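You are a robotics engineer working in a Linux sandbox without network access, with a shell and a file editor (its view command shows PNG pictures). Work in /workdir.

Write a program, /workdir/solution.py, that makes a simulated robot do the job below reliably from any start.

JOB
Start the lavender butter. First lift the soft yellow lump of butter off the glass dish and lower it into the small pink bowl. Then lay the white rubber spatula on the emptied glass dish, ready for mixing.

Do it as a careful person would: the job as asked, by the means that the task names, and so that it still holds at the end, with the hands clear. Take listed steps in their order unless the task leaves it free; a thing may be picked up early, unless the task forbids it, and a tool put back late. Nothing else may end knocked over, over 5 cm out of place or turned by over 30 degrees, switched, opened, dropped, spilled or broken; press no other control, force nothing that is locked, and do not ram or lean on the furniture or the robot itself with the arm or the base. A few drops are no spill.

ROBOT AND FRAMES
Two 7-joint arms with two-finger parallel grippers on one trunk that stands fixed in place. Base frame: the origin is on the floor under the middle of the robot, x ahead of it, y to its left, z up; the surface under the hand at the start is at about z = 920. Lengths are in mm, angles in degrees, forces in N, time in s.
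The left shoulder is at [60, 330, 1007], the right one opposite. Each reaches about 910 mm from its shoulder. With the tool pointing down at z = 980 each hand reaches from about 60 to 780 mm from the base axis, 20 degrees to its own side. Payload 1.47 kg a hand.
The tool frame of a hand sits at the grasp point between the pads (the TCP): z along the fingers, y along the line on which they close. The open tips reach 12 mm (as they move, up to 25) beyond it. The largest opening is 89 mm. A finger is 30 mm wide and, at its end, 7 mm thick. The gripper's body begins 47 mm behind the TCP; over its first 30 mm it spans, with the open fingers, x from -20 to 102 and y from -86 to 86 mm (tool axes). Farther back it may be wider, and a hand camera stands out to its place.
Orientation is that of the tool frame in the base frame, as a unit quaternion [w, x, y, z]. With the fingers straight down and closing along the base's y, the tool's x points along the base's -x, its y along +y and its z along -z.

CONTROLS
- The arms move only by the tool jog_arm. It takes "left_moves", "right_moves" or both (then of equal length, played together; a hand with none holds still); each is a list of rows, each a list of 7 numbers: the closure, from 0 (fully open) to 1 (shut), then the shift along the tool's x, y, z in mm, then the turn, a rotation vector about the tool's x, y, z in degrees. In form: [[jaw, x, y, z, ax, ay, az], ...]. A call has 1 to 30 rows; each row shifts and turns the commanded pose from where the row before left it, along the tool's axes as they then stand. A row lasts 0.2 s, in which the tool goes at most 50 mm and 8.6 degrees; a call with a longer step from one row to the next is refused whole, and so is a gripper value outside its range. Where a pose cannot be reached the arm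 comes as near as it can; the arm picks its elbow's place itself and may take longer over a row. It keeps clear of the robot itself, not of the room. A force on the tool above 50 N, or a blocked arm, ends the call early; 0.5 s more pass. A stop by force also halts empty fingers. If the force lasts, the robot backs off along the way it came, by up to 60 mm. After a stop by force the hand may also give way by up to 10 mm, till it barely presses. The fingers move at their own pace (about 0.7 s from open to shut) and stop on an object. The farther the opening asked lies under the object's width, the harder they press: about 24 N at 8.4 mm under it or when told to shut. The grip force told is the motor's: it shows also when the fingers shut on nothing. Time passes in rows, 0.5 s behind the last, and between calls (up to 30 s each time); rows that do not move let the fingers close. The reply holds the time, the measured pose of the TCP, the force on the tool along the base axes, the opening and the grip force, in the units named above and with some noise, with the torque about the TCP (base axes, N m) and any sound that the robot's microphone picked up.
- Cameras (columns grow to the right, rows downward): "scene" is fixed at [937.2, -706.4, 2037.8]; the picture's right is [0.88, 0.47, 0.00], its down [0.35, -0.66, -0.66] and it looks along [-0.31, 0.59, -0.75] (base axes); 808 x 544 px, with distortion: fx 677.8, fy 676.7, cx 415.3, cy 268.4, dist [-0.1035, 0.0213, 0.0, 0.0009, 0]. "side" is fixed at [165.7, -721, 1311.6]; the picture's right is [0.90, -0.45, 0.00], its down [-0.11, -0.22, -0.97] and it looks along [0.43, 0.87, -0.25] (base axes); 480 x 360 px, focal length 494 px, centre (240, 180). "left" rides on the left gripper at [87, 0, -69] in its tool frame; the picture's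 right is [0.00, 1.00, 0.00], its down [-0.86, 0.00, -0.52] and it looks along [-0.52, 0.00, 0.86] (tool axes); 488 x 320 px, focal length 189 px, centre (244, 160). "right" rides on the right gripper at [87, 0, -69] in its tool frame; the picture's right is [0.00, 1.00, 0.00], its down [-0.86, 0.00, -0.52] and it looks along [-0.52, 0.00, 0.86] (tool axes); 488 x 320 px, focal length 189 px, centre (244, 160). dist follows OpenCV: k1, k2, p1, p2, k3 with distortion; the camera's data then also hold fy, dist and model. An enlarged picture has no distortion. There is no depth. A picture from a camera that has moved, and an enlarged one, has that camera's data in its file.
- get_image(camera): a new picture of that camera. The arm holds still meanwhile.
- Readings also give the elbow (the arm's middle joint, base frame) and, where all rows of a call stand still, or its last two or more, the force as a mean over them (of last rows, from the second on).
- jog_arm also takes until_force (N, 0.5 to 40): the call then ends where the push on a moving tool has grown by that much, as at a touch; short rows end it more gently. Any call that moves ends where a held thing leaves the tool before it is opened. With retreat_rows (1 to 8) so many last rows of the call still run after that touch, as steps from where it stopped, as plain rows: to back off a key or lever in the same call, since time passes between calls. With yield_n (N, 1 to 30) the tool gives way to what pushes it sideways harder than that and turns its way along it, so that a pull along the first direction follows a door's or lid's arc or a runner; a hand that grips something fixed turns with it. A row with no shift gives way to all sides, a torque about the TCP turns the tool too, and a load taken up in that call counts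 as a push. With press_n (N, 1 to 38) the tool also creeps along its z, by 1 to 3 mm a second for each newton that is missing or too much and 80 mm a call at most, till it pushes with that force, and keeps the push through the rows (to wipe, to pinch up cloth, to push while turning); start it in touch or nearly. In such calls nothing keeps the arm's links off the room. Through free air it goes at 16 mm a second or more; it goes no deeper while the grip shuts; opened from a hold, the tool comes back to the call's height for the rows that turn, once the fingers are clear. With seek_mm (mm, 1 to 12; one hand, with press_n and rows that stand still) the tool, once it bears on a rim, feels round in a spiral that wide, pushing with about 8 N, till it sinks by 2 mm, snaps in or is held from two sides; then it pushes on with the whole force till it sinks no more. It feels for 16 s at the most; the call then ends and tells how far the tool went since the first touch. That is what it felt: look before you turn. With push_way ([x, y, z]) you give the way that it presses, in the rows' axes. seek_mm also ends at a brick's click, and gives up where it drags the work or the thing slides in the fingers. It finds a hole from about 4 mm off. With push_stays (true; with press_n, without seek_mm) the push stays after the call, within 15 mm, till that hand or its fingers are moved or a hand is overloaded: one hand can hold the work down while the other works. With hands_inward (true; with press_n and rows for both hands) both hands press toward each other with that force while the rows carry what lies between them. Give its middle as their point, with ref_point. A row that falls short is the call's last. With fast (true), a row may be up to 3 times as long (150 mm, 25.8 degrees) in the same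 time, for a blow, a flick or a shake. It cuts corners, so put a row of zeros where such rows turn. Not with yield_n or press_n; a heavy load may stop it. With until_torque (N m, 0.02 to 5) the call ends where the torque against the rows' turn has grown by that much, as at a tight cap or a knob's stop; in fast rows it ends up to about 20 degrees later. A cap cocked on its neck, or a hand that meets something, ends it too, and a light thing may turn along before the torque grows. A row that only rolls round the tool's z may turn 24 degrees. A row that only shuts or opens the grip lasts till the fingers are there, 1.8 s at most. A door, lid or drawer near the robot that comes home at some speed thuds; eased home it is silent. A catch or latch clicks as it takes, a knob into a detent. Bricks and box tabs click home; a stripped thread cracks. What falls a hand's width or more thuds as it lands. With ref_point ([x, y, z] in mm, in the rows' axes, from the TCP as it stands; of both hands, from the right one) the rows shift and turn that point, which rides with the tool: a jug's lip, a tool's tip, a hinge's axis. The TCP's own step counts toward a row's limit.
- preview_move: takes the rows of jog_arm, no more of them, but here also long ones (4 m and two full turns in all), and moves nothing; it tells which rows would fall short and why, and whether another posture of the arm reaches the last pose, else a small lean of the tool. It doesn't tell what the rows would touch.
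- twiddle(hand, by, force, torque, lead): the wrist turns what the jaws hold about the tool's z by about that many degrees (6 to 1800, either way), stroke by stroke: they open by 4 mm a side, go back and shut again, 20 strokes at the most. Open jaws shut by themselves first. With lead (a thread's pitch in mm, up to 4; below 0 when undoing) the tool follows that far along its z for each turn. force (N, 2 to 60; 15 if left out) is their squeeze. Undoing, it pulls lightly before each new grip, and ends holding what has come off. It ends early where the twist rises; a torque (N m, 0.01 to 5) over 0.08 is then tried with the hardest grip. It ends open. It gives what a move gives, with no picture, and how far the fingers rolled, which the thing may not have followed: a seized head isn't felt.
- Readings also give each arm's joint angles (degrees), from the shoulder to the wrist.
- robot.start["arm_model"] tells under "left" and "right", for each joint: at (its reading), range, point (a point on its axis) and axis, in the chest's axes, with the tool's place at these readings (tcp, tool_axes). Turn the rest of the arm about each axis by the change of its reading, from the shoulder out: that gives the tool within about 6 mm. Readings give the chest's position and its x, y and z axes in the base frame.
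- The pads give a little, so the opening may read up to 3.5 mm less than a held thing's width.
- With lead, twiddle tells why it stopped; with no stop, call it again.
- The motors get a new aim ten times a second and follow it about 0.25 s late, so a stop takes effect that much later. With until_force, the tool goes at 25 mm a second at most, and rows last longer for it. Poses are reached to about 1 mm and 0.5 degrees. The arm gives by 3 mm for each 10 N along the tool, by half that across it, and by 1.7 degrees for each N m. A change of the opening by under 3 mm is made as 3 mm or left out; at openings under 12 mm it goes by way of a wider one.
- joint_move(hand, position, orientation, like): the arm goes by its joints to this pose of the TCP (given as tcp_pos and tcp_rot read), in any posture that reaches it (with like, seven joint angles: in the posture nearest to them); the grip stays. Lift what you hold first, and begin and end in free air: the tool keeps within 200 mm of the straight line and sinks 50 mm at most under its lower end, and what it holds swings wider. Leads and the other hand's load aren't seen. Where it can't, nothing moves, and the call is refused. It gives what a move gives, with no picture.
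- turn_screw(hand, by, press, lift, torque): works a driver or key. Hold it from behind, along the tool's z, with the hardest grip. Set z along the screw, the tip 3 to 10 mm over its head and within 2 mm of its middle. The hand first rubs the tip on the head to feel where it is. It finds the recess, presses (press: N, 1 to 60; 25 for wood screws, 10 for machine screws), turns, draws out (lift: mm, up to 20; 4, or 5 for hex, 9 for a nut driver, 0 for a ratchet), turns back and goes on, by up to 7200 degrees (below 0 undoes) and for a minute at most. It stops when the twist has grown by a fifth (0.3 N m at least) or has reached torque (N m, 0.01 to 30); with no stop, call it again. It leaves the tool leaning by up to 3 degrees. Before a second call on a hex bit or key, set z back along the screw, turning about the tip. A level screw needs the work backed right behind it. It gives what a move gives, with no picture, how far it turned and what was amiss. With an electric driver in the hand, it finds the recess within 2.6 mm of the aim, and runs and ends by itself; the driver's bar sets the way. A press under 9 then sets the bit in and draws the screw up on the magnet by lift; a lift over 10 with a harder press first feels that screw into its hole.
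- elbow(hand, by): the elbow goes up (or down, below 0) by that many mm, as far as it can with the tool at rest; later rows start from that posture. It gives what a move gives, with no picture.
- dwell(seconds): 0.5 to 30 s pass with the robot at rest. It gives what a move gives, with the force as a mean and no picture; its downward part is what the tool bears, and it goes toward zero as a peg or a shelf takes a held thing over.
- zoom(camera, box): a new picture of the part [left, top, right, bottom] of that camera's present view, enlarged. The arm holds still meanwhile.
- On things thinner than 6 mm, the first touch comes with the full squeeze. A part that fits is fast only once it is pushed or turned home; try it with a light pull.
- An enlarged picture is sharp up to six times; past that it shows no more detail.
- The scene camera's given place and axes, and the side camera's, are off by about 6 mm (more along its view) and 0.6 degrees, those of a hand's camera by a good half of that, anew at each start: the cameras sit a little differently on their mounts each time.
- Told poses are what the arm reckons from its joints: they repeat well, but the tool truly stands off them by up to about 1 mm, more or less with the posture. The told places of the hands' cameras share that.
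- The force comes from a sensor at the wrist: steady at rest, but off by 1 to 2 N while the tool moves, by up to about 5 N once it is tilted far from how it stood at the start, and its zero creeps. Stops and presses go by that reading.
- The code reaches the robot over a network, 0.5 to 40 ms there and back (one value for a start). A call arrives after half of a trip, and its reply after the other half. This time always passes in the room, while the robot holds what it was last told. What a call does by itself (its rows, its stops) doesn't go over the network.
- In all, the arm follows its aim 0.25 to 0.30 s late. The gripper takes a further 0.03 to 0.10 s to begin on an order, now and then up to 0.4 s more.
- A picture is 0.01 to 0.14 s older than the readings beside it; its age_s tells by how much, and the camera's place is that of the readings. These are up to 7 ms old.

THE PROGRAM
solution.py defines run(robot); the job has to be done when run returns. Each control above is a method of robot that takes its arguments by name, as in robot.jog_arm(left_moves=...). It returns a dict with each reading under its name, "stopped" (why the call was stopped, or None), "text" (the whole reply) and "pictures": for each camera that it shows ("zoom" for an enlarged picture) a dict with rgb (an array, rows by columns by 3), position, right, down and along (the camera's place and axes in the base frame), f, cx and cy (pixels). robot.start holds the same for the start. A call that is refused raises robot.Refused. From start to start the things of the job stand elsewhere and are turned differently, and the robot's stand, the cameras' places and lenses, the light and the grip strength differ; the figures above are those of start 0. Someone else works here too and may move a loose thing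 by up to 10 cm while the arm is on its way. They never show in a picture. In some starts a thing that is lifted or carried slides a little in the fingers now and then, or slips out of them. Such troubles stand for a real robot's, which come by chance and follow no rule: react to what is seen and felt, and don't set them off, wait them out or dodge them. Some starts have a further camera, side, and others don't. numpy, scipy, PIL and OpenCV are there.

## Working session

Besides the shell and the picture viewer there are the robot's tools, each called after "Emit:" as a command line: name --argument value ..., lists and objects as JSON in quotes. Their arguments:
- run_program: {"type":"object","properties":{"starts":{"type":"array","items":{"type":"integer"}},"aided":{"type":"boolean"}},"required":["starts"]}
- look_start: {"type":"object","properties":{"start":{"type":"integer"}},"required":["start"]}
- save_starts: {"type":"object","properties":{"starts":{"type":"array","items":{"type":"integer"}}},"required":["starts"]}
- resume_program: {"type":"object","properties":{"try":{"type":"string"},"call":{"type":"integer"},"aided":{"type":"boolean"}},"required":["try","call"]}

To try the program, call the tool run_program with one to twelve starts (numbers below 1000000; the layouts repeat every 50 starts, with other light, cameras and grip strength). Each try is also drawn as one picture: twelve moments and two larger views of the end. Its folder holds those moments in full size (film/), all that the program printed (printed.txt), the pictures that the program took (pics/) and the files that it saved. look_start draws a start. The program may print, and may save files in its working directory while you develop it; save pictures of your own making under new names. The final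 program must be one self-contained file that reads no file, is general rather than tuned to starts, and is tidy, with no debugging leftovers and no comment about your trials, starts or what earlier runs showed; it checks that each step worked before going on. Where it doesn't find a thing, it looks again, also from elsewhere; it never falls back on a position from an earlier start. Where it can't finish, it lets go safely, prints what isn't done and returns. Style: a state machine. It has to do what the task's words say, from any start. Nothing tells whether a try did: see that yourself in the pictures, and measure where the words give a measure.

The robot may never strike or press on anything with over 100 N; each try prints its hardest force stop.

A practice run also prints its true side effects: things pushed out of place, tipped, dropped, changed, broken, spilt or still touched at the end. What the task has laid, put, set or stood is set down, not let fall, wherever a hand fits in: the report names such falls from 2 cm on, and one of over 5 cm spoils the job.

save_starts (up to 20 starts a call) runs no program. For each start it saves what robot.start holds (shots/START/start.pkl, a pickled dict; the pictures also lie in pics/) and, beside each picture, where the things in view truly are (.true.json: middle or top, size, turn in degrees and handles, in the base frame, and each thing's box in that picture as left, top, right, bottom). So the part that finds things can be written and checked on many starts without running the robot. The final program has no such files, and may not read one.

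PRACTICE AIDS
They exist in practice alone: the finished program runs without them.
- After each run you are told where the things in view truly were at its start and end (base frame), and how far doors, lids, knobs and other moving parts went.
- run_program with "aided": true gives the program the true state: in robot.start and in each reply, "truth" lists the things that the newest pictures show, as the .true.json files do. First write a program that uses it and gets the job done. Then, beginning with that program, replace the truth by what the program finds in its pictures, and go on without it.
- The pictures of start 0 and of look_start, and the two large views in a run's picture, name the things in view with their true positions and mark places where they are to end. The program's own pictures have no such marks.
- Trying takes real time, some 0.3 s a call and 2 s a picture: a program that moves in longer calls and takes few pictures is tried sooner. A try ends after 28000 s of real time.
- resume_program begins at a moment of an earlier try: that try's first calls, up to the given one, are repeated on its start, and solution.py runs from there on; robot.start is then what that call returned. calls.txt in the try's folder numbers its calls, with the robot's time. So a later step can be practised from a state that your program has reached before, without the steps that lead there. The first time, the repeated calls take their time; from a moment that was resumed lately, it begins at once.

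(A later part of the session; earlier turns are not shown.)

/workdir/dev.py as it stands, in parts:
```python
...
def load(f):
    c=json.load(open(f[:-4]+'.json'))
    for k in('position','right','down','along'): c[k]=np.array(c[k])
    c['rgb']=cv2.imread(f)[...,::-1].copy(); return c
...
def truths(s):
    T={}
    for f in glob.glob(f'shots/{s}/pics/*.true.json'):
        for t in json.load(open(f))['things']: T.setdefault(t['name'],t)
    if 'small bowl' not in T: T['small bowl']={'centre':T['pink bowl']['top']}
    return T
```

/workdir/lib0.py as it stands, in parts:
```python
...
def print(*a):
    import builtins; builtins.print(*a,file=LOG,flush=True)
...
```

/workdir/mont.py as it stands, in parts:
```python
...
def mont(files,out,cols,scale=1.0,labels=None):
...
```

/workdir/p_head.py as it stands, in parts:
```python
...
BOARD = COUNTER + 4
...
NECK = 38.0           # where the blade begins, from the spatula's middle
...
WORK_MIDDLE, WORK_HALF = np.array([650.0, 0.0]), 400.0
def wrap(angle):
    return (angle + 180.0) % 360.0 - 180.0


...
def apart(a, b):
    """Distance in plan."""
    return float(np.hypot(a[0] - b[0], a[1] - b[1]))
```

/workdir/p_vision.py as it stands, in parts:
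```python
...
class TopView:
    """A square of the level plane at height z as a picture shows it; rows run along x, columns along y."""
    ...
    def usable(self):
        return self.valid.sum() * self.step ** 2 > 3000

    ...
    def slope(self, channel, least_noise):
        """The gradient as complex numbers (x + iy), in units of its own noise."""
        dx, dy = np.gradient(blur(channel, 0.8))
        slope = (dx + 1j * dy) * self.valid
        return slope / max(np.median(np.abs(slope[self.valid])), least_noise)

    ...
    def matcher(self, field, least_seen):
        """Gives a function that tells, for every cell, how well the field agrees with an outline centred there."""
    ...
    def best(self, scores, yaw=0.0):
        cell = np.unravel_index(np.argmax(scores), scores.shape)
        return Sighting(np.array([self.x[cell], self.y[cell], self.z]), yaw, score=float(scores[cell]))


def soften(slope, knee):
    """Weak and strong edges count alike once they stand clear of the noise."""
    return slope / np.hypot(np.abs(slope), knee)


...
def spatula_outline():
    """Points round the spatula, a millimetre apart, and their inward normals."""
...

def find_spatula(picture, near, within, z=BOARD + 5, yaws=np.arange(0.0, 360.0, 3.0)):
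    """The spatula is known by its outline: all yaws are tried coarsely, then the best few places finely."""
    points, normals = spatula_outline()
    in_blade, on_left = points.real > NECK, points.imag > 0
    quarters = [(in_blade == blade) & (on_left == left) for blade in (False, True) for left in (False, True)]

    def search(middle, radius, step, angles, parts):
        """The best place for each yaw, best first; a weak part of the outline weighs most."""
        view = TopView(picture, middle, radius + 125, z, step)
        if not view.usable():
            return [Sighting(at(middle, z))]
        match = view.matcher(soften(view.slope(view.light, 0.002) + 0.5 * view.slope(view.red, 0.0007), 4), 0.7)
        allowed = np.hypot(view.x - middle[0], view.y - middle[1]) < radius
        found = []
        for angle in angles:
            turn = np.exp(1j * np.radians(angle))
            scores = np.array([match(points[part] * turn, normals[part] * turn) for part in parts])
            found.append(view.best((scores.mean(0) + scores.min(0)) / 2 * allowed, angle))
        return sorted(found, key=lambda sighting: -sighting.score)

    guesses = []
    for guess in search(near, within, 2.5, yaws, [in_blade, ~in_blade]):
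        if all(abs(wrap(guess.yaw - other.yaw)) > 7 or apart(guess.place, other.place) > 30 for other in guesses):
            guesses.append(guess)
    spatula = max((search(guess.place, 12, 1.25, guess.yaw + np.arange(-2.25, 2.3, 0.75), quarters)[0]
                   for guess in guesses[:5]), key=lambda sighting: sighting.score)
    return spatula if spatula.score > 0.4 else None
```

```bash
cd /workdir && cat lib0.py dev.py ev1.py mont.py reach.py; cat solution.py; ls runs
```

```text
import numpy as np, cv2, pickle
from scipy.spatial.transform import Rotation as Rot

def rot(q): return Rot.from_quat([q[1],q[2],q[3],q[0]]).as_matrix()
def quat(R):
    x,y,z,w=Rot.from_matrix(R).as_quat(); return [float(w),float(x),float(y),float(z)]
def down(yaw,pitch=0,roll=0):
    """tool x at yaw (deg); pitch>0 leans fingers toward tool x"""
    a=np.radians(yaw)
    R=np.array([[np.cos(a),np.sin(a),0],[np.sin(a),-np.cos(a),0],[0,0,-1.]])
    return R@Rot.from_euler('y',pitch,degrees=True).as_matrix()@Rot.from_euler('x',roll,degrees=True).as_matrix()
class Arm:
    def __init__(s,robot,side):
        s.r=robot; s.side=side; s.last=robot.start; s.jaw=0.
    def pose(s): return np.array(s.last[s.side+'_tcp_pos']),rot(s.last[s.side+'_tcp_rot'])
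    def rows(s,p,R,step=35,turn=7,jaw=None):
        p0,R0=s.pose(); rv=Rot.from_matrix(R0.T@R).as_rotvec()
        n=max(1,int(np.ceil(max(np.linalg.norm(p-p0)/step,np.degrees(np.linalg.norm(rv))/turn))))
        out=[];Rk=R0
        for k in range(n):
            out.append([s.jaw,*map(float,Rk.T@(p-p0)/n),*map(float,np.degrees(rv)/n)])
            Rk=Rk@Rot.from_rotvec(rv/n).as_matrix()
        return out
    def jog(s,rows,**k):
        for i in range(0,len(rows),30):
            s.last=s.r.jog_arm(**{s.side+'_moves':rows[i:i+30]},**k)
            if s.last['stopped']: break
        return s.last
    def go(s,p,R,step=35,turn=7,**k):
        p=np.array(p,float)
        r=s.jog(s.rows(p,R,step,turn),**k)
        p1,R1=s.pose()
        print('go',s.side,p.round(1),'err',(p1-p).round(1),round(np.degrees(Rot.from_matrix(R1.T@R).magnitude()),2),'F',r[s.side+'_force'],'w',r[s.side+'_width'],r[s.side+'_finger_force'],r['stopped'],'q',r[s.side+'_joint angles'],'t',r['t'])
        return r
    def grip(s,j,n=1):
        s.jaw=float(j); r=s.jog([[s.jaw,0,0,0,0,0,0]]*n)
        print('grip',round(j,3),'w',r[s.side+'_width'],'ff',r[s.side+'_finger_force'],'F',r[s.side+'_force'],r['stopped'],'t',r['t']); return r
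def project(c,P):
    P=np.atleast_2d(P)-c['position']; z=P@c['along']; x=P@c['right']/z; y=P@c['down']/z
    if c.get('dist') is not None:
        k1,k2,p1,p2,k3=c['dist']; r2=x*x+y*y; d=1+k1*r2+k2*r2**2+k3*r2**3
        x,y=x*d+2*p1*x*y+p2*(r2+2*x*x),y*d+p1*(r2+2*y*y)+2*p2*x*y
    return np.stack([c['cx']+c['f']*x,c['cy']+c.get('fy',c['f'])*y],-1)
def zoom_at(robot,name,c,P,half):
    u,v=project(c,P)[0]; d=(np.array(P)-c['position'])@c['along']; h=half*c['f']/d
    H,W=c['rgb'].shape[:2]
    box=[int(max(0,u-h*1.3)),int(max(0,v-h)),int(min(W,u+h*1.3)),int(min(H,v+h))]
    try: return robot.zoom(camera=name,box=box)['pictures']['zoom']
    except robot.Refused as e: print('refused',e)
def truth(r,name):
    for t in r['truth']:
        if t['name']==name: return t
LOG=open('log.txt','w')
def print(*a):
    import builtins; builtins.print(*a,file=LOG,flush=True)
def wrap(a): return (a+180)%360-180
def euler(R):
    e=Rot.from_matrix(R@np.diag([1,-1,-1.])).as_euler('ZYX',degrees=True); return e[0],-e[1],e[2]
def azim(side,p): return np.degrees(np.arctan2(p[1]-(330 if side=='left' else -330),p[0]-60))
def stretch(side,p,R):
    sh=np.array([60,330*(1 if side=='left' else -1),1007.]); z=R[:,2]
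    v=p-247*z-sh; a=v@z; r=np.linalg.norm(v-a*z)
    return np.hypot(a,r-76)
def move(A,p,yaw,pitch=0,roll=0,step=35,turn=7,**k):
    p=np.array(p,float); p0,R0=A.pose(); y0,pi0,r0=euler(R0)
    a0=azim(A.side,p0); a1=azim(A.side,p)
    dy=(a1+wrap(yaw-a1))-(a0+wrap(y0-a0))
    n=max(1,int(np.ceil(max(np.linalg.norm(p-p0)/step,np.linalg.norm([dy,pitch-pi0,roll-r0])/turn))))
    rows=[];Rk=R0
    for i in range(1,n+1):
        f=i/n; Rn=down(y0+f*dy,pi0+f*(pitch-pi0),r0+f*(roll-r0))
        rows.append([A.jaw,*map(float,Rk.T@(p-p0)/n),*map(float,Rot.from_matrix(Rk.T@Rn).as_rotvec(degrees=True))]); Rk=Rn
    r=A.jog(rows,**k); p1,R1=A.pose(); s=A
    print('mv',s.side[0],p.round(1),round(yaw),pitch,'err',(p1-p).round(1),round(np.degrees(Rot.from_matrix(R1.T@Rk).magnitude()),2),'F',r[s.side+'_force'],'w',r[s.side+'_width'],r[s.side+'_finger_force'],(r['stopped'] or '')[:70],'q',np.round(r[s.side+'_joint angles']).astype(int),'t',r['t'])
    return r
def tip(w): return 12+np.sqrt(55**2-((w-18)/2)**2)-42.04
def tcp_for(contact,R,w):
    c=np.array([-15*np.sign(R[2,0]) if abs(R[2,0])>.05 else 0,0,tip(w)]); return np.array(contact)-R@c
import json,cv2,numpy as np,pickle,glob,os
from mont import mont
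def load(f):
    c=json.load(open(f[:-4]+'.json'))
    for k in('position','right','down','along'): c[k]=np.array(c[k])
    c['rgb']=cv2.imread(f)[...,::-1].copy(); return c
def project(c,P):
    P=P-c['position']; z=P@c['along']; x=P@c['right']/z; y=P@c['down']/z
    if c.get('dist') is not None:
        k1,k2,p1,p2,k3=c['dist']; r2=x*x+y*y; d=1+k1*r2+k2*r2**2+k3*r2**3
        x,y=x*d+2*p1*x*y+p2*(r2+2*x*x),y*d+p1*(r2+2*y*y)+2*p2*x*y
    return c['cx']+c['f']*x,c['cy']+c.get('fy',c['f'])*y
def patch(c,p,yaw,hx,hy,st=0.25,grid=10):
    a=np.radians(yaw); u=np.array([np.cos(a),np.sin(a),0]); v=np.array([np.sin(a),-np.cos(a),0])
    S,T=np.meshgrid(np.arange(-hx,hx,st),np.arange(-hy,hy,st))
    x,y=project(c,np.array(p,float)+S[...,None]*u+T[...,None]*v)
    im=cv2.remap(c['rgb'],x.astype('f4'),y.astype('f4'),cv2.INTER_LINEAR)[...,::-1].copy()
    if grid:
        for s in range(-(hx//grid)*grid,hx,grid):
            for t in range(-(hy//grid)*grid,hy,grid): cv2.circle(im,(int((s+hx)/st),int((t+hy)/st)),2 if s%50==0 and t%50==0 else 1,(255,0,0),-1)
    return im
def truths(s):
    T={}
    for f in glob.glob(f'shots/{s}/pics/*.true.json'):
        for t in json.load(open(f))['things']: T.setdefault(t['name'],t)
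    if 'small bowl' not in T: T['small bowl']={'centre':T['pink bowl']['top']}
    return T
import sys,time,re
from dev import truths,pickle,os
src=open('p_head.py').read()+open('p_vision.py').read()
src=re.sub(r'score > 0\.\d+ else None','score > 0.0 else None',src)
exec(src)
from multiprocessing import Pool
cv2.setNumThreads(1)
F={'butter lump':find_butter,'small bowl':find_bowl,'glass dish':find_dish,'rubber spatula':find_spatula}
names=[n for n in F if any(a in n for a in sys.argv[1:])]
def one(s):
    d=pickle.load(open(f'shots/{s}/start.pkl','rb')); T=truths(s); out=[]
    for n in names:
        for cn,c in d['pictures'].items():
            r=F[n](c,WORK_MIDDLE,WORK_HALF); t=T[n]
            out.append((n,cn,s,apart(r.place,t['centre']) if r else -1,r.score if r else 0,wrap(r.yaw-t.get('yaw',0)) if r else 0))
    return out
t0=time.time()
R=sum(Pool(2).map(one,sorted(int(x) for x in os.listdir('shots'))),[])
for n in names:
    for cn in('scene','side','left','right'):
        r=[x for x in R if x[0]==n and x[1]==cn]
        ok=lambda x: 0<=x[3]<45 and (n!='rubber spatula' or abs(x[5])<10)
        g=[x for x in r if ok(x)]; b=[x for x in r if not ok(x)]
        print(n,cn,'good',len(g),'err med/max %.1f %.1f'%(np.median([x[3] for x in g]),max(x[3] for x in g)),'scores',np.round(sorted(x[4] for x in g)[:5],2),'med %.2f'%np.median([x[4] for x in g]),'bad',[(x[2],round(x[3]),round(x[4],2)) for x in sorted(b,key=lambda x:-x[4])[:6]])
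print(time.time()-t0)
import sys,cv2,numpy as np
def mont(files,out,cols,scale=1.0,labels=None):
    ims=[cv2.imread(f) if isinstance(f,str) else f for f in files]
    h=max(i.shape[0] for i in ims); w=max(i.shape[1] for i in ims)
    rows=(len(ims)+cols-1)//cols
    M=np.zeros((rows*h,cols*w,3),np.uint8)
    for k,i in enumerate(ims):
        i=i.copy()
        cv2.putText(i,str(labels[k] if labels else k),(5,22),0,0.7,(0,255,0),2)
        M[k//cols*h:k//cols*h+i.shape[0],k%cols*w:k%cols*w+i.shape[1]]=i
    if scale!=1: M=cv2.resize(M,None,fx=scale,fy=scale,interpolation=cv2.INTER_AREA if scale<1 else cv2.INTER_CUBIC)
    cv2.imwrite(out,M)
if __name__=='__main__':
    mont(sys.argv[4:],sys.argv[1],int(sys.argv[2]),float(sys.argv[3]))
import json,pickle,glob,os,numpy as np
from lib0 import *
d=pickle.load(open('shots/0/start.pkl','rb')); m=d['arm_model']['left']
P=np.array(m['point']); A=np.array(m['axis']); tcp=np.array(m['tcp']); z=np.array(m['tool_axes'])[2]
v=tcp-P[5]; print('along',v@z,'off',np.linalg.norm(v-(v@z)*z),'upper',np.linalg.norm(P[3]-P[0]),'fore',np.linalg.norm(P[5]-P[3]))
def stretch(side,p,R):
    sh=np.array([60,330*(1 if side=='left' else -1),1007.]); z=R[:,2]
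    v=p-247*z-sh; a=v@z; r=np.linalg.norm(v-a*z)
    return np.hypot(a,r-76)
for s in range(30):
    t=[t for t in json.load(open(f'shots/{s}/pics/000_scene.true.json'))['things'] if t['name']=='rubber spatula'][0]
    c=np.array(t['centre']); yaw=t['yaw']; u=np.array([np.cos(np.radians(yaw)),np.sin(np.radians(yaw)),0])
    out=[]
    for sg in (20,-30,-90,75):
        best=None
        for roll in (0,8,16):
          for pitch in range(0,61,5):
            for side in('left','right'):
              for fl in (0,180):
                for sr in (1,-1):
                  R=down(yaw+fl,pitch,roll*sr); p=c+sg*u-np.array([0,0,3])-24*R[:,2]+[0,0,15*np.sin(np.radians(pitch))]
                  if best is None and stretch(side,p,R)<640: best=f'{side[0]} p{pitch} r{roll}'
        out.append(f'{sg}: {best}'.ljust(18))
    print(s,c[:2],yaw,*out,sep='\t')
import numpy as np, cv2, pickle
from scipy.spatial.transform import Rotation as Rot

def rot(q): return Rot.from_quat([q[1],q[2],q[3],q[0]]).as_matrix()
def quat(R):
    x,y,z,w=Rot.from_matrix(R).as_quat(); return [float(w),float(x),float(y),float(z)]
def down(yaw,pitch=0,roll=0):
    """tool x at yaw (deg); pitch>0 leans fingers toward tool x"""
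    a=np.radians(yaw)
    R=np.array([[np.cos(a),np.sin(a),0],[np.sin(a),-np.cos(a),0],[0,0,-1.]])
    return R@Rot.from_euler('y',pitch,degrees=True).as_matrix()@Rot.from_euler('x',roll,degrees=True).as_matrix()
class Arm:
    def __init__(s,robot,side):
        s.r=robot; s.side=side; s.last=robot.start; s.jaw=0.
    def pose(s): return np.array(s.last[s.side+'_tcp_pos']),rot(s.last[s.side+'_tcp_rot'])
    def rows(s,p,R,step=35,turn=7,jaw=None):
        p0,R0=s.pose(); rv=Rot.from_matrix(R0.T@R).as_rotvec()
        n=max(1,int(np.ceil(max(np.linalg.norm(p-p0)/step,np.degrees(np.linalg.norm(rv))/turn))))
        out=[];Rk=R0
        for k in range(n):
            out.append([s.jaw,*map(float,Rk.T@(p-p0)/n),*map(float,np.degrees(rv)/n)])
            Rk=Rk@Rot.from_rotvec(rv/n).as_matrix()
        return out
    def jog(s,rows,**k):
        for i in range(0,len(rows),30):
            s.last=s.r.jog_arm(**{s.side+'_moves':rows[i:i+30]},**k)
            if s.last['stopped']: break
        return s.last
    def go(s,p,R,step=35,turn=7,**k):
        p=np.array(p,float)
        r=s.jog(s.rows(p,R,step,turn),**k)
        p1,R1=s.pose()
        print('go',s.side,p.round(1),'err',(p1-p).round(1),round(np.degrees(Rot.from_matrix(R1.T@R).magnitude()),2),'F',r[s.side+'_force'],'w',r[s.side+'_width'],r[s.side+'_finger_force'],r['stopped'],'q',r[s.side+'_joint angles'],'t',r['t'])
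        return r
    def grip(s,j,n=1):
        s.jaw=float(j); r=s.jog([[s.jaw,0,0,0,0,0,0]]*n)
        print('grip',round(j,3),'w',r[s.side+'_width'],'ff',r[s.side+'_finger_force'],'F',r[s.side+'_force'],r['stopped'],'t',r['t']); return r
def project(c,P):
    P=np.atleast_2d(P)-c['position']; z=P@c['along']; x=P@c['right']/z; y=P@c['down']/z
    if c.get('dist') is not None:
        k1,k2,p1,p2,k3=c['dist']; r2=x*x+y*y; d=1+k1*r2+k2*r2**2+k3*r2**3
        x,y=x*d+2*p1*x*y+p2*(r2+2*x*x),y*d+p1*(r2+2*y*y)+2*p2*x*y
    return np.stack([c['cx']+c['f']*x,c['cy']+c.get('fy',c['f'])*y],-1)
def zoom_at(robot,name,c,P,half):
    u,v=project(c,P)[0]; d=(np.array(P)-c['position'])@c['along']; h=half*c['f']/d
    H,W=c['rgb'].shape[:2]
    box=[int(max(0,u-h*1.3)),int(max(0,v-h)),int(min(W,u+h*1.3)),int(min(H,v+h))]
    try: return robot.zoom(camera=name,box=box)['pictures']['zoom']
    except robot.Refused as e: print('refused',e)
def truth(r,name):
    for t in r['truth']:
        if t['name']==name: return t
LOG=open('log.txt','w')
def print(*a):
    import builtins; builtins.print(*a,file=LOG,flush=True)
def wrap(a): return (a+180)%360-180
def euler(R):
    e=Rot.from_matrix(R@np.diag([1,-1,-1.])).as_euler('ZYX',degrees=True); return e[0],-e[1],e[2]
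def azim(side,p): return np.degrees(np.arctan2(p[1]-(330 if side=='left' else -330),p[0]-60))
def stretch(side,p,R):
    sh=np.array([60,330*(1 if side=='left' else -1),1007.]); z=R[:,2]
    v=p-247*z-sh; a=v@z; r=np.linalg.norm(v-a*z)
    return np.hypot(a,r-76)
def move(A,p,yaw,pitch=0,roll=0,step=35,turn=7,**k):
    p=np.array(p,float); p0,R0=A.pose(); y0,pi0,r0=euler(R0)
    a0=azim(A.side,p0); a1=azim(A.side,p)
    dy=(a1+wrap(yaw-a1))-(a0+wrap(y0-a0))
    n=max(1,int(np.ceil(max(np.linalg.norm(p-p0)/step,np.linalg.norm([dy,pitch-pi0,roll-r0])/turn))))
    rows=[];Rk=R0
    for i in range(1,n+1):
        f=i/n; Rn=down(y0+f*dy,pi0+f*(pitch-pi0),r0+f*(roll-r0))
        rows.append([A.jaw,*map(float,Rk.T@(p-p0)/n),*map(float,Rot.from_matrix(Rk.T@Rn).as_rotvec(degrees=True))]); Rk=Rn
    r=A.jog(rows,**k); p1,R1=A.pose(); s=A
    print('mv',s.side[0],p.round(1),round(yaw),pitch,'err',(p1-p).round(1),round(np.degrees(Rot.from_matrix(R1.T@Rk).magnitude()),2),'F',r[s.side+'_force'],'w',r[s.side+'_width'],r[s.side+'_finger_force'],(r['stopped'] or '')[:70],'q',np.round(r[s.side+'_joint angles']).astype(int),'t',r['t'])
    return r
def tip(w): return 12+np.sqrt(55**2-((w-18)/2)**2)-42.04
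def tcp_for(contact,R,w):
    c=np.array([-15*np.sign(R[2,0]) if abs(R[2,0])>.05 else 0,0,tip(w)]); return np.array(contact)-R@c

def run(robot):
    S=robot.start; P=S['pictures']
    t=truth(S,'rubber spatula'); c=np.array(t['centre']); yaw=t['yaw']; u=np.array([np.cos(np.radians(yaw)),np.sin(np.radians(yaw)),0]); 
    d=np.array(truth(S,'glass dish')['centre']); dyaw=truth(S,'glass dish')['yaw']
    side,s,pitch,fl={835:('left',20,47,0),796:('left',-90,20,0),677:('right',20,0,180),867:('right',None,45,0)}[int(c[0])]
    A=Arm(robot,side); O=Arm(robot,'left' if side=='right' else 'right')
    move(O,[300,400 if O.side=='left' else -400,1280],180)
    def look(tag):
        r=robot.get_image(camera=side); print(tag,truth(r,'rubber spatula'))
        p,_=A.pose()
        zoom_at(robot,'side',P['side'],p-[0,0,20],100)
    up=np.array([0,0,1.])
    if s is None:
        n=np.array([-u[1],u[0],0]); n*=np.sign(n[0]); ty=np.degrees(np.arctan2(n[1],n[0])); pitch=50
        R=down(ty,pitch); A.jaw=1-70/89
        g=c+u*25+n*35; g[2]=924; p=tcp_for(g,R,70); print('stretch',stretch(side,p,R))
        move(A,p+up*100-n*60,ty,pitch); look('hover')
        move(A,p+up*12,ty,pitch,step=20)
        move(A,p-up*8,ty,pitch,step=3,until_force=3); print('touch',A.pose()[0]-p)
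        p=A.pose()[0]+up*2; move(A,p,ty,pitch); look('behind')
        move(A,p-n*80,ty,pitch,step=10); look('half')
        move(A,p-n*200,ty,pitch,step=10); look('raked')
        move(A,p-n*195+up*100,ty,pitch); look('up')
        return
    ty=yaw+fl; R=down(ty,pitch); A.jaw=1-36/89
    g=c+u*s; g[2]=924; p=tcp_for(g,R,20); print('stretch',stretch(side,p,R))
    move(A,p+up*20-R[:,2]*100,ty,pitch); look('hover')
    move(A,p+up*12,ty,pitch,step=20)
    move(A,p-up*8,ty,pitch,step=3,until_force=3); print('touch',A.pose()[0]-p)
    p=A.pose()[0]+up*1.5; move(A,p,ty,pitch); look('around')
    A.grip(1); look('gripped')
    move(A,p+up*20,ty,pitch,step=5); r=robot.dwell(seconds=1); print(r[side+'_mean force'],r[side+'_ft_torque']); look('lifted')
    move(A,p+up*70-R[:,2]*30,ty,pitch,step=10)
    a=azim(side,d); ty2=dyaw if abs(wrap(dyaw-a))<90 else dyaw+180
    u2=np.array([np.cos(np.radians(ty2+fl)),np.sin(np.radians(ty2+fl)),0])
    g=d+u2*(s-10); g[2]=951; p=tcp_for(g,down(ty2,pitch),13)
    move(A,p+up*50,ty2,pitch,step=20,turn=5); look('over')
    move(A,p+up*10,ty2,pitch,step=20)
    move(A,p-up*25,ty2,pitch,step=2,until_force=1.5); print('touch',A.pose()[0]-p); look('down')
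    A.grip(1-36/89); look('open')
    move(A,A.pose()[0]+up*100,ty2,pitch,step=15); look('up')
003_start7
004_start7
005_start0
005_start1
005_start3
005_start7
006_start0
006_start12
006_start13
006_start7
```

View /workdir/start0/pics/000_scene.png

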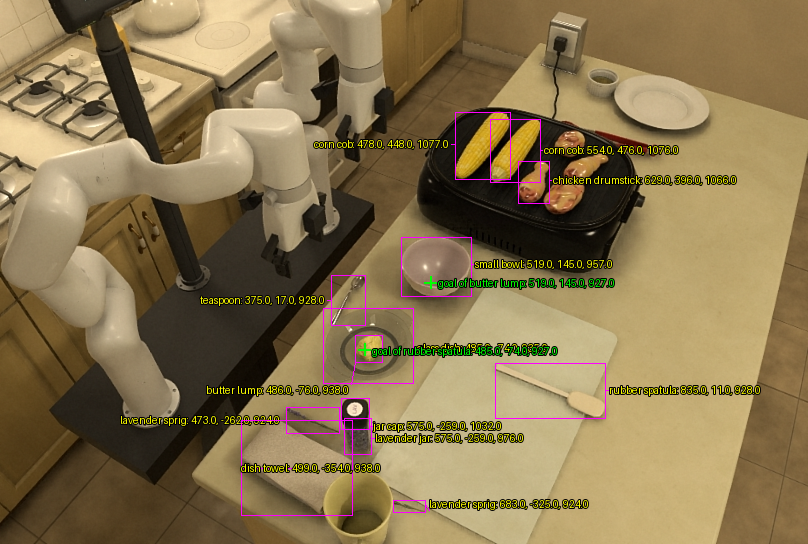

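```bash
cd /workdir && export OMP_NUM_THREADS=1 OPENBLAS_NUM_THREADS=1; python3 mont.py v/a.png 2 1.0 shots/12/pics/000_scene.png shots/19/pics/000_scene.png shots/1/pics/000_scene.png shots/14/pics/000_scene.png; cat shots/12/pics/000_scene.true.json | head -c 3000; python3 -c "
import pickle
d=pickle.load(open('shots/12/start.pkl','rb'));print(d.keys());print(d['text'][:3000]);print(d['arm_model'])"
```

```text
{"time_s": 0.0, "things": [{"name": "butter lump", "centre": [486.0, -76.0, 938.0], "corners": [[467.0, -97.0, 930.0], [498.0, -104.0, 937.0], [498.0, -51.0, 936.0], [479.0, -46.0, 930.0]], "top_z": 968.0, "box": [383, 273, 413, 306]}, {"name": "pink bowl", "top": [411.0, 197.0, 927.0], "size": [51.0, 51.0], "yaw": 177.0}, {"name": "rubber spatula", "centre": [867.0, -120.0, 928.0], "size": [220.0, 42.0, 9.0], "yaw": -84.0, "tilt": 1, "foot_top_z": [922.0, 934.0], "box": [154, 325, 223, 418]}, {"name": "glass dish", "centre": [485.0, -74.0, 935.0], "size": [208.0, 170.0, 31.0], "yaw": 76.0, "tilt": 0, "foot_top_z": [920.0, 951.0], "box": [351, 245, 447, 333]}, {"name": "small bowl", "centre": [411.0, 197.0, 957.0], "size": [145.0, 141.0, 74.0], "yaw": 177.0, "tilt": 0, "foot_top_z": [920.0, 994.0], "box": [486, 318, 581, 404]}, {"name": "jar cap", "centre": [575.0, -259.0, 1032.0], "size": [46.0, 44.0, 27.0], "yaw": 117.0, "tilt": 0, "foot_top_z": [1018.0, 1045.0], "box": [287, 197, 317, 226]}, {"name": "teaspoon", "centre": [375.0, 17.0, 928.0], "size": [147.0, 28.0, 16.0], "yaw": -83.0, "tilt": 1, "foot_top_z": [919.0, 936.0], "box": [449, 278, 508, 328]}, {"name": "lavender sprig", "centre": [473.0, -262.0, 924.0], "size": [114.0, 8.0, 9.0], "yaw": -176.0, "tilt": 0, "foot_top_z": [920.0, 929.0], "box": [329, 221, 376, 246]}, {"name": "lavender jar", "centre":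 [575.0, -259.0, 976.0], "size": [41.0, 41.0, 112.0], "yaw": 117.0, "tilt": 0, "foot_top_z": [920.0, 1032.0], "box": [290, 217, 322, 263]}, {"name": "corn cob", "centre": [478.0, 448.0, 1077.0], "size": [242.0, 56.0, 56.0], "yaw": -90.0, "tilt": 2, "foot_top_z": [1045.0, 1108.0], "box": [563, 404, 729, 561]}, {"name": "dish towel", "centre": [499.0, -354.0, 938.0], "corners": [[412.0, -306.0, 925.0], [421.0, -398.0, 953.0], [589.0, -407.0, 934.0], [587.0, -302.0, 936.0]], "top_z": 960.0, "own_corners": [[574.0, -317.0, 934.0], [573.0, -388.0, 927.0], [592.0, -387.0, 939.0], [604.0, -340.0, 926.0]], "lies_open": 0.2, "box": [268, 177, 370, 238]}, {"name": "chicken drumstick", "centre": [629.0, 396.0, 1066.0], "corners": [[608.0, 463.0, 1061.0], [617.0, 343.0, 1061.0], [653.0, 348.0, 1061.0], [637.0, 466.0, 1060.0]], "top_z": 1088.0, "box": [467, 474, 565, 562]}, {"name": "corn cob", "centre": [554.0, 476.0, 1076.0], "size": [250.0, 54.0, 54.0], "yaw": 90.0, "tilt": 2, "foot_top_z": [1045.0, 1107.0], "box": [529, 444, 659, 562]}]}dict_keys(['stopped', 'text', 't', 'left_tcp_pos', 'left_tcp_rot', 'left_force', 'left_ft_torque', 'left_width', 'left_finger_force', 'left_joint angles', 'left_elbow', 'right_tcp_pos', 'right_tcp_rot', 'right_force', 'right_ft_torque', 'right_width', 'right_finger_force', 'right_joint angles', 'right_elbow', 'chest position', 'chest axes', 'pictures', 'arm_model'])
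t: 0.0
left_tcp_pos: [360.9, 152.1, 1255.3]
left_tcp_rot: [0.0, 0.0, 1.0, 0.0]
left_force: [0.0, 0.0, 0.0]
left_ft_torque: [0.0, 0.0, 0.0]
left_width: 88.8
left_finger_force: 0.0
left_joint angles: [67.0, -15.5, -26.7, 81.7, -7.5, 112.1, -141.7]
left_elbow: [69.0, 370.0, 1302.0]
right_tcp_pos: [376.8, -107.2, 1223.9]
right_tcp_rot: [0.0, 0.001, 1.0, 0.0]
right_force: [0.0, 0.0, 0.0]
right_ft_torque: [0.0, 0.0, 0.0]
right_width: 88.8
right_finger_force: 0.0
right_joint angles: [41.4, -9.8, -5.2, 84.3, -0.9, 105.5, -143.9]
right_elbow: [64.1, -333.2, 1304.9]
chest position: [-0.1, -0.0, 1007.1]
chest axes: [[1.0, 0.0, 0.0], [0.0, 1.0, 0.0], [0.0, 0.0, 1.0]]
{'left': {'at': [67.02, -15.54, -26.71, 81.7, -7.49, 112.1, -141.7], 'range': [[-175.0, 175.0], [-116.0, 118.0], [-175.0, 175.0], [-3.0, 181.0], [-175.0, 175.0], [-95.0, 178.0], [-175.0, 175.0]], 'point': [[60.0, 330.0, 0.0], [60.0, 330.0, 0.0], [29.4, 402.3, 282.3], [68.7, 369.9, 294.9], [301.3, 198.8, 494.8], [301.3, 198.8, 494.8], [360.9, 151.8, 397.8]], 'axis': [[0.0, 0.0, -1.0], [0.9207, 0.3904, 0.0], [0.1046, -0.2467, -0.9634], [0.6533, 0.7474, -0.1204], [-0.7268, 0.5748, -0.376], [0.6201, 0.7845, 0.0004], [0.0, -0.0006, 1.0]], 'slides': [False, False, False, False, False, False, False], 'tcp': [360.9, 151.9, 248.0], 'tool_axes': [[-1.0, 0.0005, 0.0], [0.0005, 1.0, 0.0006], [0.0, 0.0006, -1.0]]}, 'right': {'at': [41.4, -9.8, -5.24, 84.28, -0.9, 105.53, -143.93], 'range': [[-175.0, 175.0], [-116.0, 118.0], [-175.0, 175.0], [-3.0, 181.0], [-175.0, 175.0], [-95.0, 178.0], [-175.0, 175.0]], 'point': [[60.0, -330.0, 0.0], [60.0, -330.0, 0.0], [22.6, -363.0, 288.7], [64.4, -332.5, 297.6], [315.4, -151.7, 463.7], [315.4, -151.7, 463.7], [376.8, -107.0, 366.7]], 'axis': [[0.0, 0.0, 1.0], [-0.6613, 0.7501, 0.0], [-0.1277,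 -0.1126, 0.9854], [-0.5911, 0.8065, 0.0155], [0.7797, 0.5664, 0.267], [-0.5878, 0.809, 0.0004], [-0.0009, -0.0001, -1.0]], 'slides': [False, False, False, False, False, False, False], 'tcp': [376.7, -107.1, 216.9], 'tool_axes': [[-1.0, 0.0012, 0.0009], [0.0012, 1.0, -0.0001], [-0.0009, -0.0001, -1.0]]}}
```

View /workdir/v/a.png

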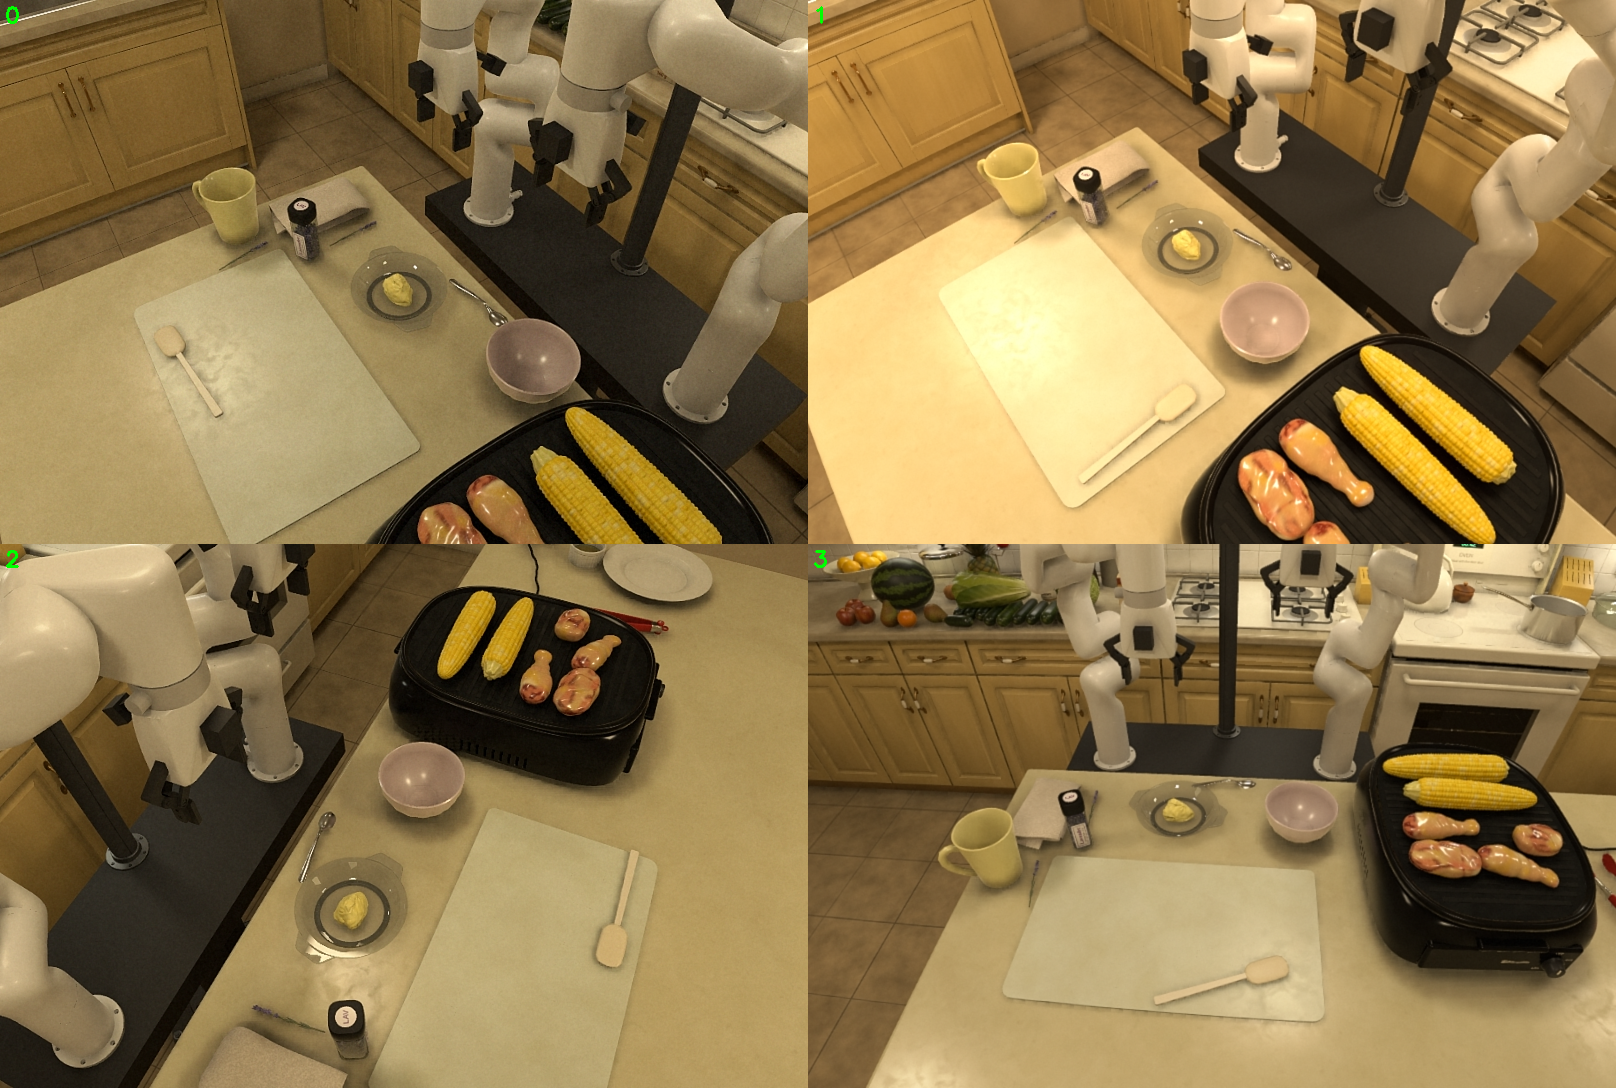

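```bash
cd /workdir && export OMP_NUM_THREADS=1 OPENBLAS_NUM_THREADS=1; cat > t1.py <<'E'
import re,pickle
from dev import truths,mont
src=open('p_head.py').read()+open('p_vision.py').read()
src=re.sub(r'score > 0\.\d+ else None','score > 0.0 else None',src)
exec(src)
ims=[]
for s in (12,19,62,69):
    d=pickle.load(open(f'shots/{s}/start.pkl','rb')); t=truths(s)['rubber spatula']; c=d['pictures']['scene']
    print(s,t['centre'],t['yaw'],find_spatula(c,WORK_MIDDLE,WORK_HALF),find_spatula(c,np.array(t['centre']),40))
    v=TopView(c,t['centre'],150,929,1.0)
    for ch in (v.light,v.red,v.yellow):
        lo,hi=np.percentile(ch,[1,99]); ims.append(cv2.cvtColor((np.clip((ch-lo)/(hi-lo),0,1)*255).astype('u1'),cv2.COLOR_GRAY2BGR))
mont(ims,'v/a.png',6)
E
python3 t1.py
```

```text
12 [867.0, -120.0, 928.0] -84.0 Sighting(place=array([358.75, -18.75, 929.  ]), yaw=np.float64(276.0), width=0.0, score=0.39407244324684143) Sighting(place=array([ 864.5, -137.5,  929. ]), yaw=np.float64(276.75), width=0.0, score=0.5168970823287964)
19 [771.0, 168.0, 928.0] -178.0 Sighting(place=array([348.75,  -7.5 , 929.  ]), yaw=np.float64(276.0), width=0.0, score=0.44421592354774475) Sighting(place=array([759.75, 168.  , 929.  ]), yaw=np.float64(182.25), width=0.0, score=0.6573492288589478)
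62 [867.0, -120.0, 928.0] -84.0 Sighting(place=array([ 878.75, -116.25,  929.  ]), yaw=np.float64(276.0), width=0.0, score=0.925286591053009) Sighting(place=array([ 879.5 , -116.25,  929.  ]), yaw=np.float64(276.0), width=0.0, score=0.9419430494308472)
69 [771.0, 168.0, 928.0] -178.0 Sighting(place=array([772.5, 167.5, 929. ]), yaw=np.float64(183.0), width=0.0, score=0.8121172785758972) Sighting(place=array([773.5 , 166.75, 929.  ]), yaw=np.float64(182.25), width=0.0, score=0.8177975416183472)
```

View /workdir/v/a.png

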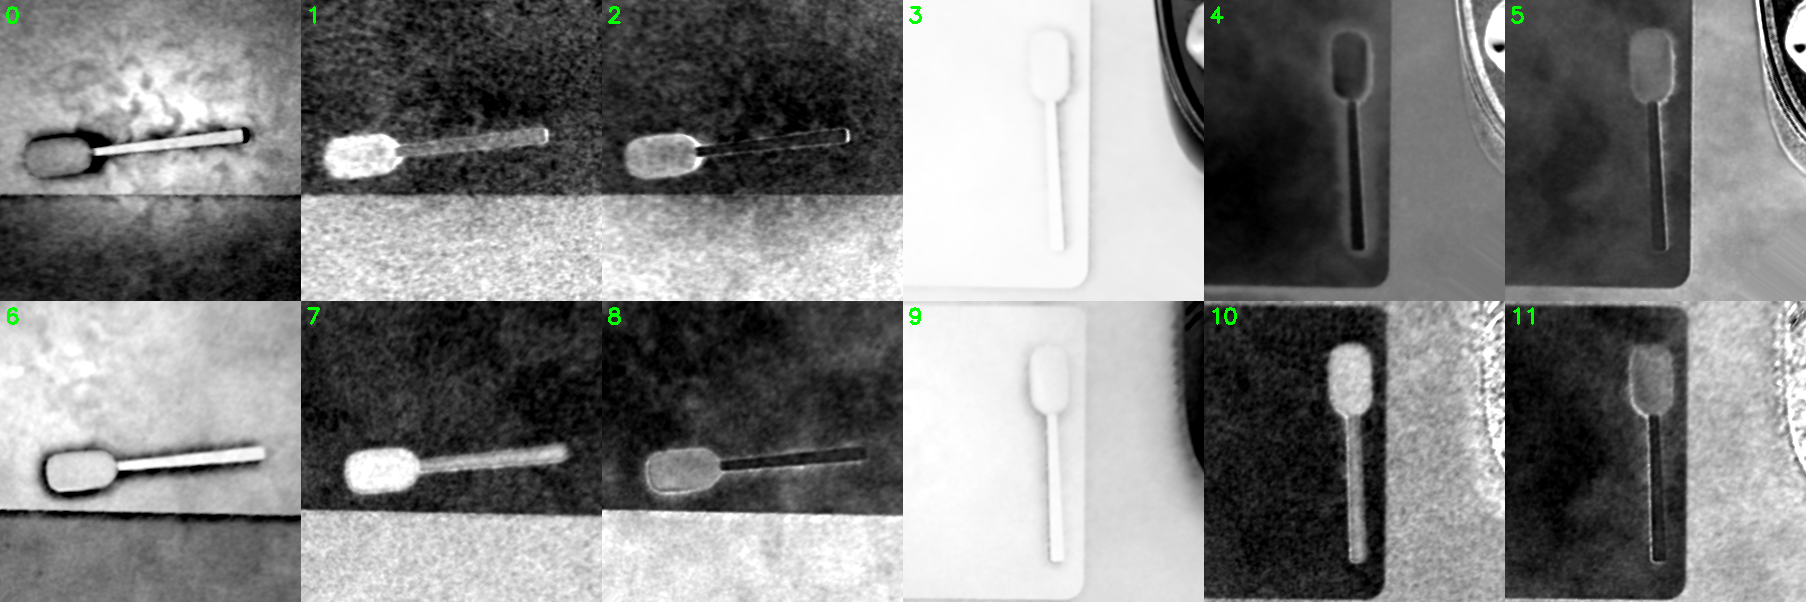

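```bash
cd /workdir && export OMP_NUM_THREADS=1 OPENBLAS_NUM_THREADS=1; python3 - <<'E'
s=open('p_vision.py').read()
i=s.index('def find_spatula')
s=s[:i]+'''def find_spatula(picture, near, within, z=BOARD + 5):
    """The spatula is known by its outline: all yaws are tried coarsely, then the best few places finely.

    It is lighter and redder than what it lies on, but glare can spoil either cue, so several blends are tried.
    """
    points, normals = spatula_outline()
    in_blade, on_left = points.real > NECK, points.imag > 0
    quarters = [(in_blade == blade) & (on_left == left) for blade in (False, True) for left in (False, True)]

    def search(middle, radius, step, yaws, parts, red_shares):
        """The best place for each yaw and blend; a weak part of the outline weighs most."""
        view = TopView(picture, middle, radius + 125, z, step)
        if not view.usable():
            return
        allowed = np.hypot(view.x - middle[0], view.y - middle[1]) < radius
        light, red = view.slope(view.light, 0.002), view.slope(view.red, 0.0007)
        for share in red_shares:
            match = view.matcher(soften(light + share * red, 4), 0.7)
            for yaw in yaws:
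                turn = np.exp(1j * np.radians(yaw))
                scores = np.array([match(points[part] * turn, normals[part] * turn) for part in parts])
                yield view.best((scores.mean(0) + scores.min(0)) / 2 * allowed, yaw)

    guesses = []
    coarse = search(near, within, 2.5, np.arange(0.0, 360.0, 3.0), [in_blade, ~in_blade], (0.0, 1.0))
    for guess in sorted(coarse, key=lambda sighting: -sighting.score):
        if all(abs(wrap(guess.yaw - other.yaw)) > 10 or apart(guess.place, other.place) > 40 for other in guesses):
            guesses.append(guess)
    fine = [sighting for guess in guesses[:6] for sighting in
            search(guess.place, 12, 1.25, guess.yaw + np.arange(-2.0, 2.1), quarters, (0.0, 0.5, 1.5))]
    spatula = max(fine, key=lambda sighting: sighting.score, default=None)
    return spatula if spatula and spatula.score > 0.5 else None
'''
open('p_vision.py','w').write(s)
E
timeout 550 python3 ev1.py spat
python3 - <<'E'
from dev import *
for s in range(30):
    T=truths(s); f=lambda n: np.array(T[n]['centre'][:2]).astype(int) if n in T else None
    print(s,'dish',f('glass dish'),'bowl',f('small bowl'),'spat',f('rubber spatula'),T['rubber spatula']['yaw'],'jar',f('jar cap'))
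E
```

```text
rubber spatula scene good 50 err med/max 11.2 19.9 scores [0.81 0.84 0.89 0.9  0.9 ] med 0.96 bad []
rubber spatula side good 50 err med/max 7.2 29.8 scores [0.59 0.79 0.8  0.81 0.83] med 0.92 bad []
rubber spatula left good 28 err med/max 7.2 22.5 scores [0.51 0.55 0.55 0.57 0.61] med 0.78 bad [(65, 481, 0.51), (6, 398, 0.47), (9, 482, 0.46), (7, 379, 0.46), (12, 545, 0.44), (56, 285, 0.43)]
rubber spatula right good 36 err med/max 6.5 18.3 scores [0.37 0.46 0.46 0.49 0.54] med 0.75 bad [(9, 468, 0.53), (20, 448, 0.45), (19, 551, 0.42), (14, 325, 0.41), (56, 262, 0.4), (21, 317, 0.4)]
267.024774312973
0 dish [485 -74] bowl [519 145] spat [835  11] 1.0 jar [ 575 -259]
1 dish [435 -24] bowl [452 223] spat [824 145] -90.0 jar [ 525 -209]
2 dish [485 -74] bowl [518 165] spat [784 125] -146.0 jar [ 575 -259]
3 dish [535 -24] bowl [514 244] spat [798   1] 143.0 jar [ 625 -209]
4 dish [485 -74] bowl [513 175] spat [ 827 -149] 75.0 jar [ 575 -259]
5 dish [465  -8] bowl [484 208] spat [ 648 -109] 118.0 jar [ 525 -209]
6 dish [485 -74] bowl [532 205] spat [741 141] 14.0 jar [ 575 -259]
7 dish [504 -87] bowl [534 158] spat [ 677 -100] -63.0 jar [ 575 -259]
8 dish [514 -97] bowl [520 154] spat [804  46] 97.0 jar [ 575 -259]
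9 dish [485 -24] bowl [494 226] spat [ 782 -103] -55.0 jar [ 575 -209]
10 dish [485 -74] bowl [525 199] spat [798 -33] -170.0 jar [ 575 -259]
11 dish [535 -74] bowl [568 177] spat [785   2] 83.0 jar [ 625 -259]
12 dish [485 -74] bowl [411 197] spat [ 867 -120] -84.0 jar [ 575 -259]
13 dish [485 -74] bowl [501 179] spat [796 102] 21.0 jar [ 575 -259]
14 dish [485 -74] bowl [512 178] spat [863  43] 110.0 jar [ 575 -259]
15 dish [535 -24] bowl [584 208] spat [861  62] 119.0 jar [ 625 -209]
16 dish [435 -24] bowl [467 192] spat [690 -40] 98.0 jar [ 525 -209]
17 dish [435 -24] bowl [480 186] spat [793  91] 66.0 jar [ 525 -209]
18 dish [535 -24] bowl [573 242] spat [741 -65] -94.0 jar [ 625 -209]
19 dish [485 -74] bowl [510 167] spat [771 168] -178.0 jar [ 575 -259]
20 dish [485 -74] bowl [540 199] spat [788 123] -85.0 jar [ 575 -259]
21 dish [485 -24] bowl [534 208] spat [660  -9] 92.0 jar [ 575 -209]
22 dish [485 -24] bowl [516 220] spat [857 164] -53.0 jar [ 575 -209]
23 dish [500 -68] bowl [514 162] spat [784 -36] -114.0 jar [ 575 -259]
24 dish [505 -74] bowl [534 158] spat [801 -82] -38.0 jar [ 575 -259]
25 dish [485 -74] bowl [526 168] spat [777 -32] -20.0 jar [ 575 -259]
26 dish [585 -74] bowl [536 190] spat [880 142] 21.0 jar [ 675 -259]
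27 dish [535 -74] bowl [584 158] spat [ 877 -152] 163.0 jar [ 625 -259]
28 dish [518 -52] bowl [534 158] spat [753  93] 133.0 jar [ 575 -259]
29 dish [435 -24] bowl [484 208] spat [673  40] 131.0 jar [ 525 -209]
```

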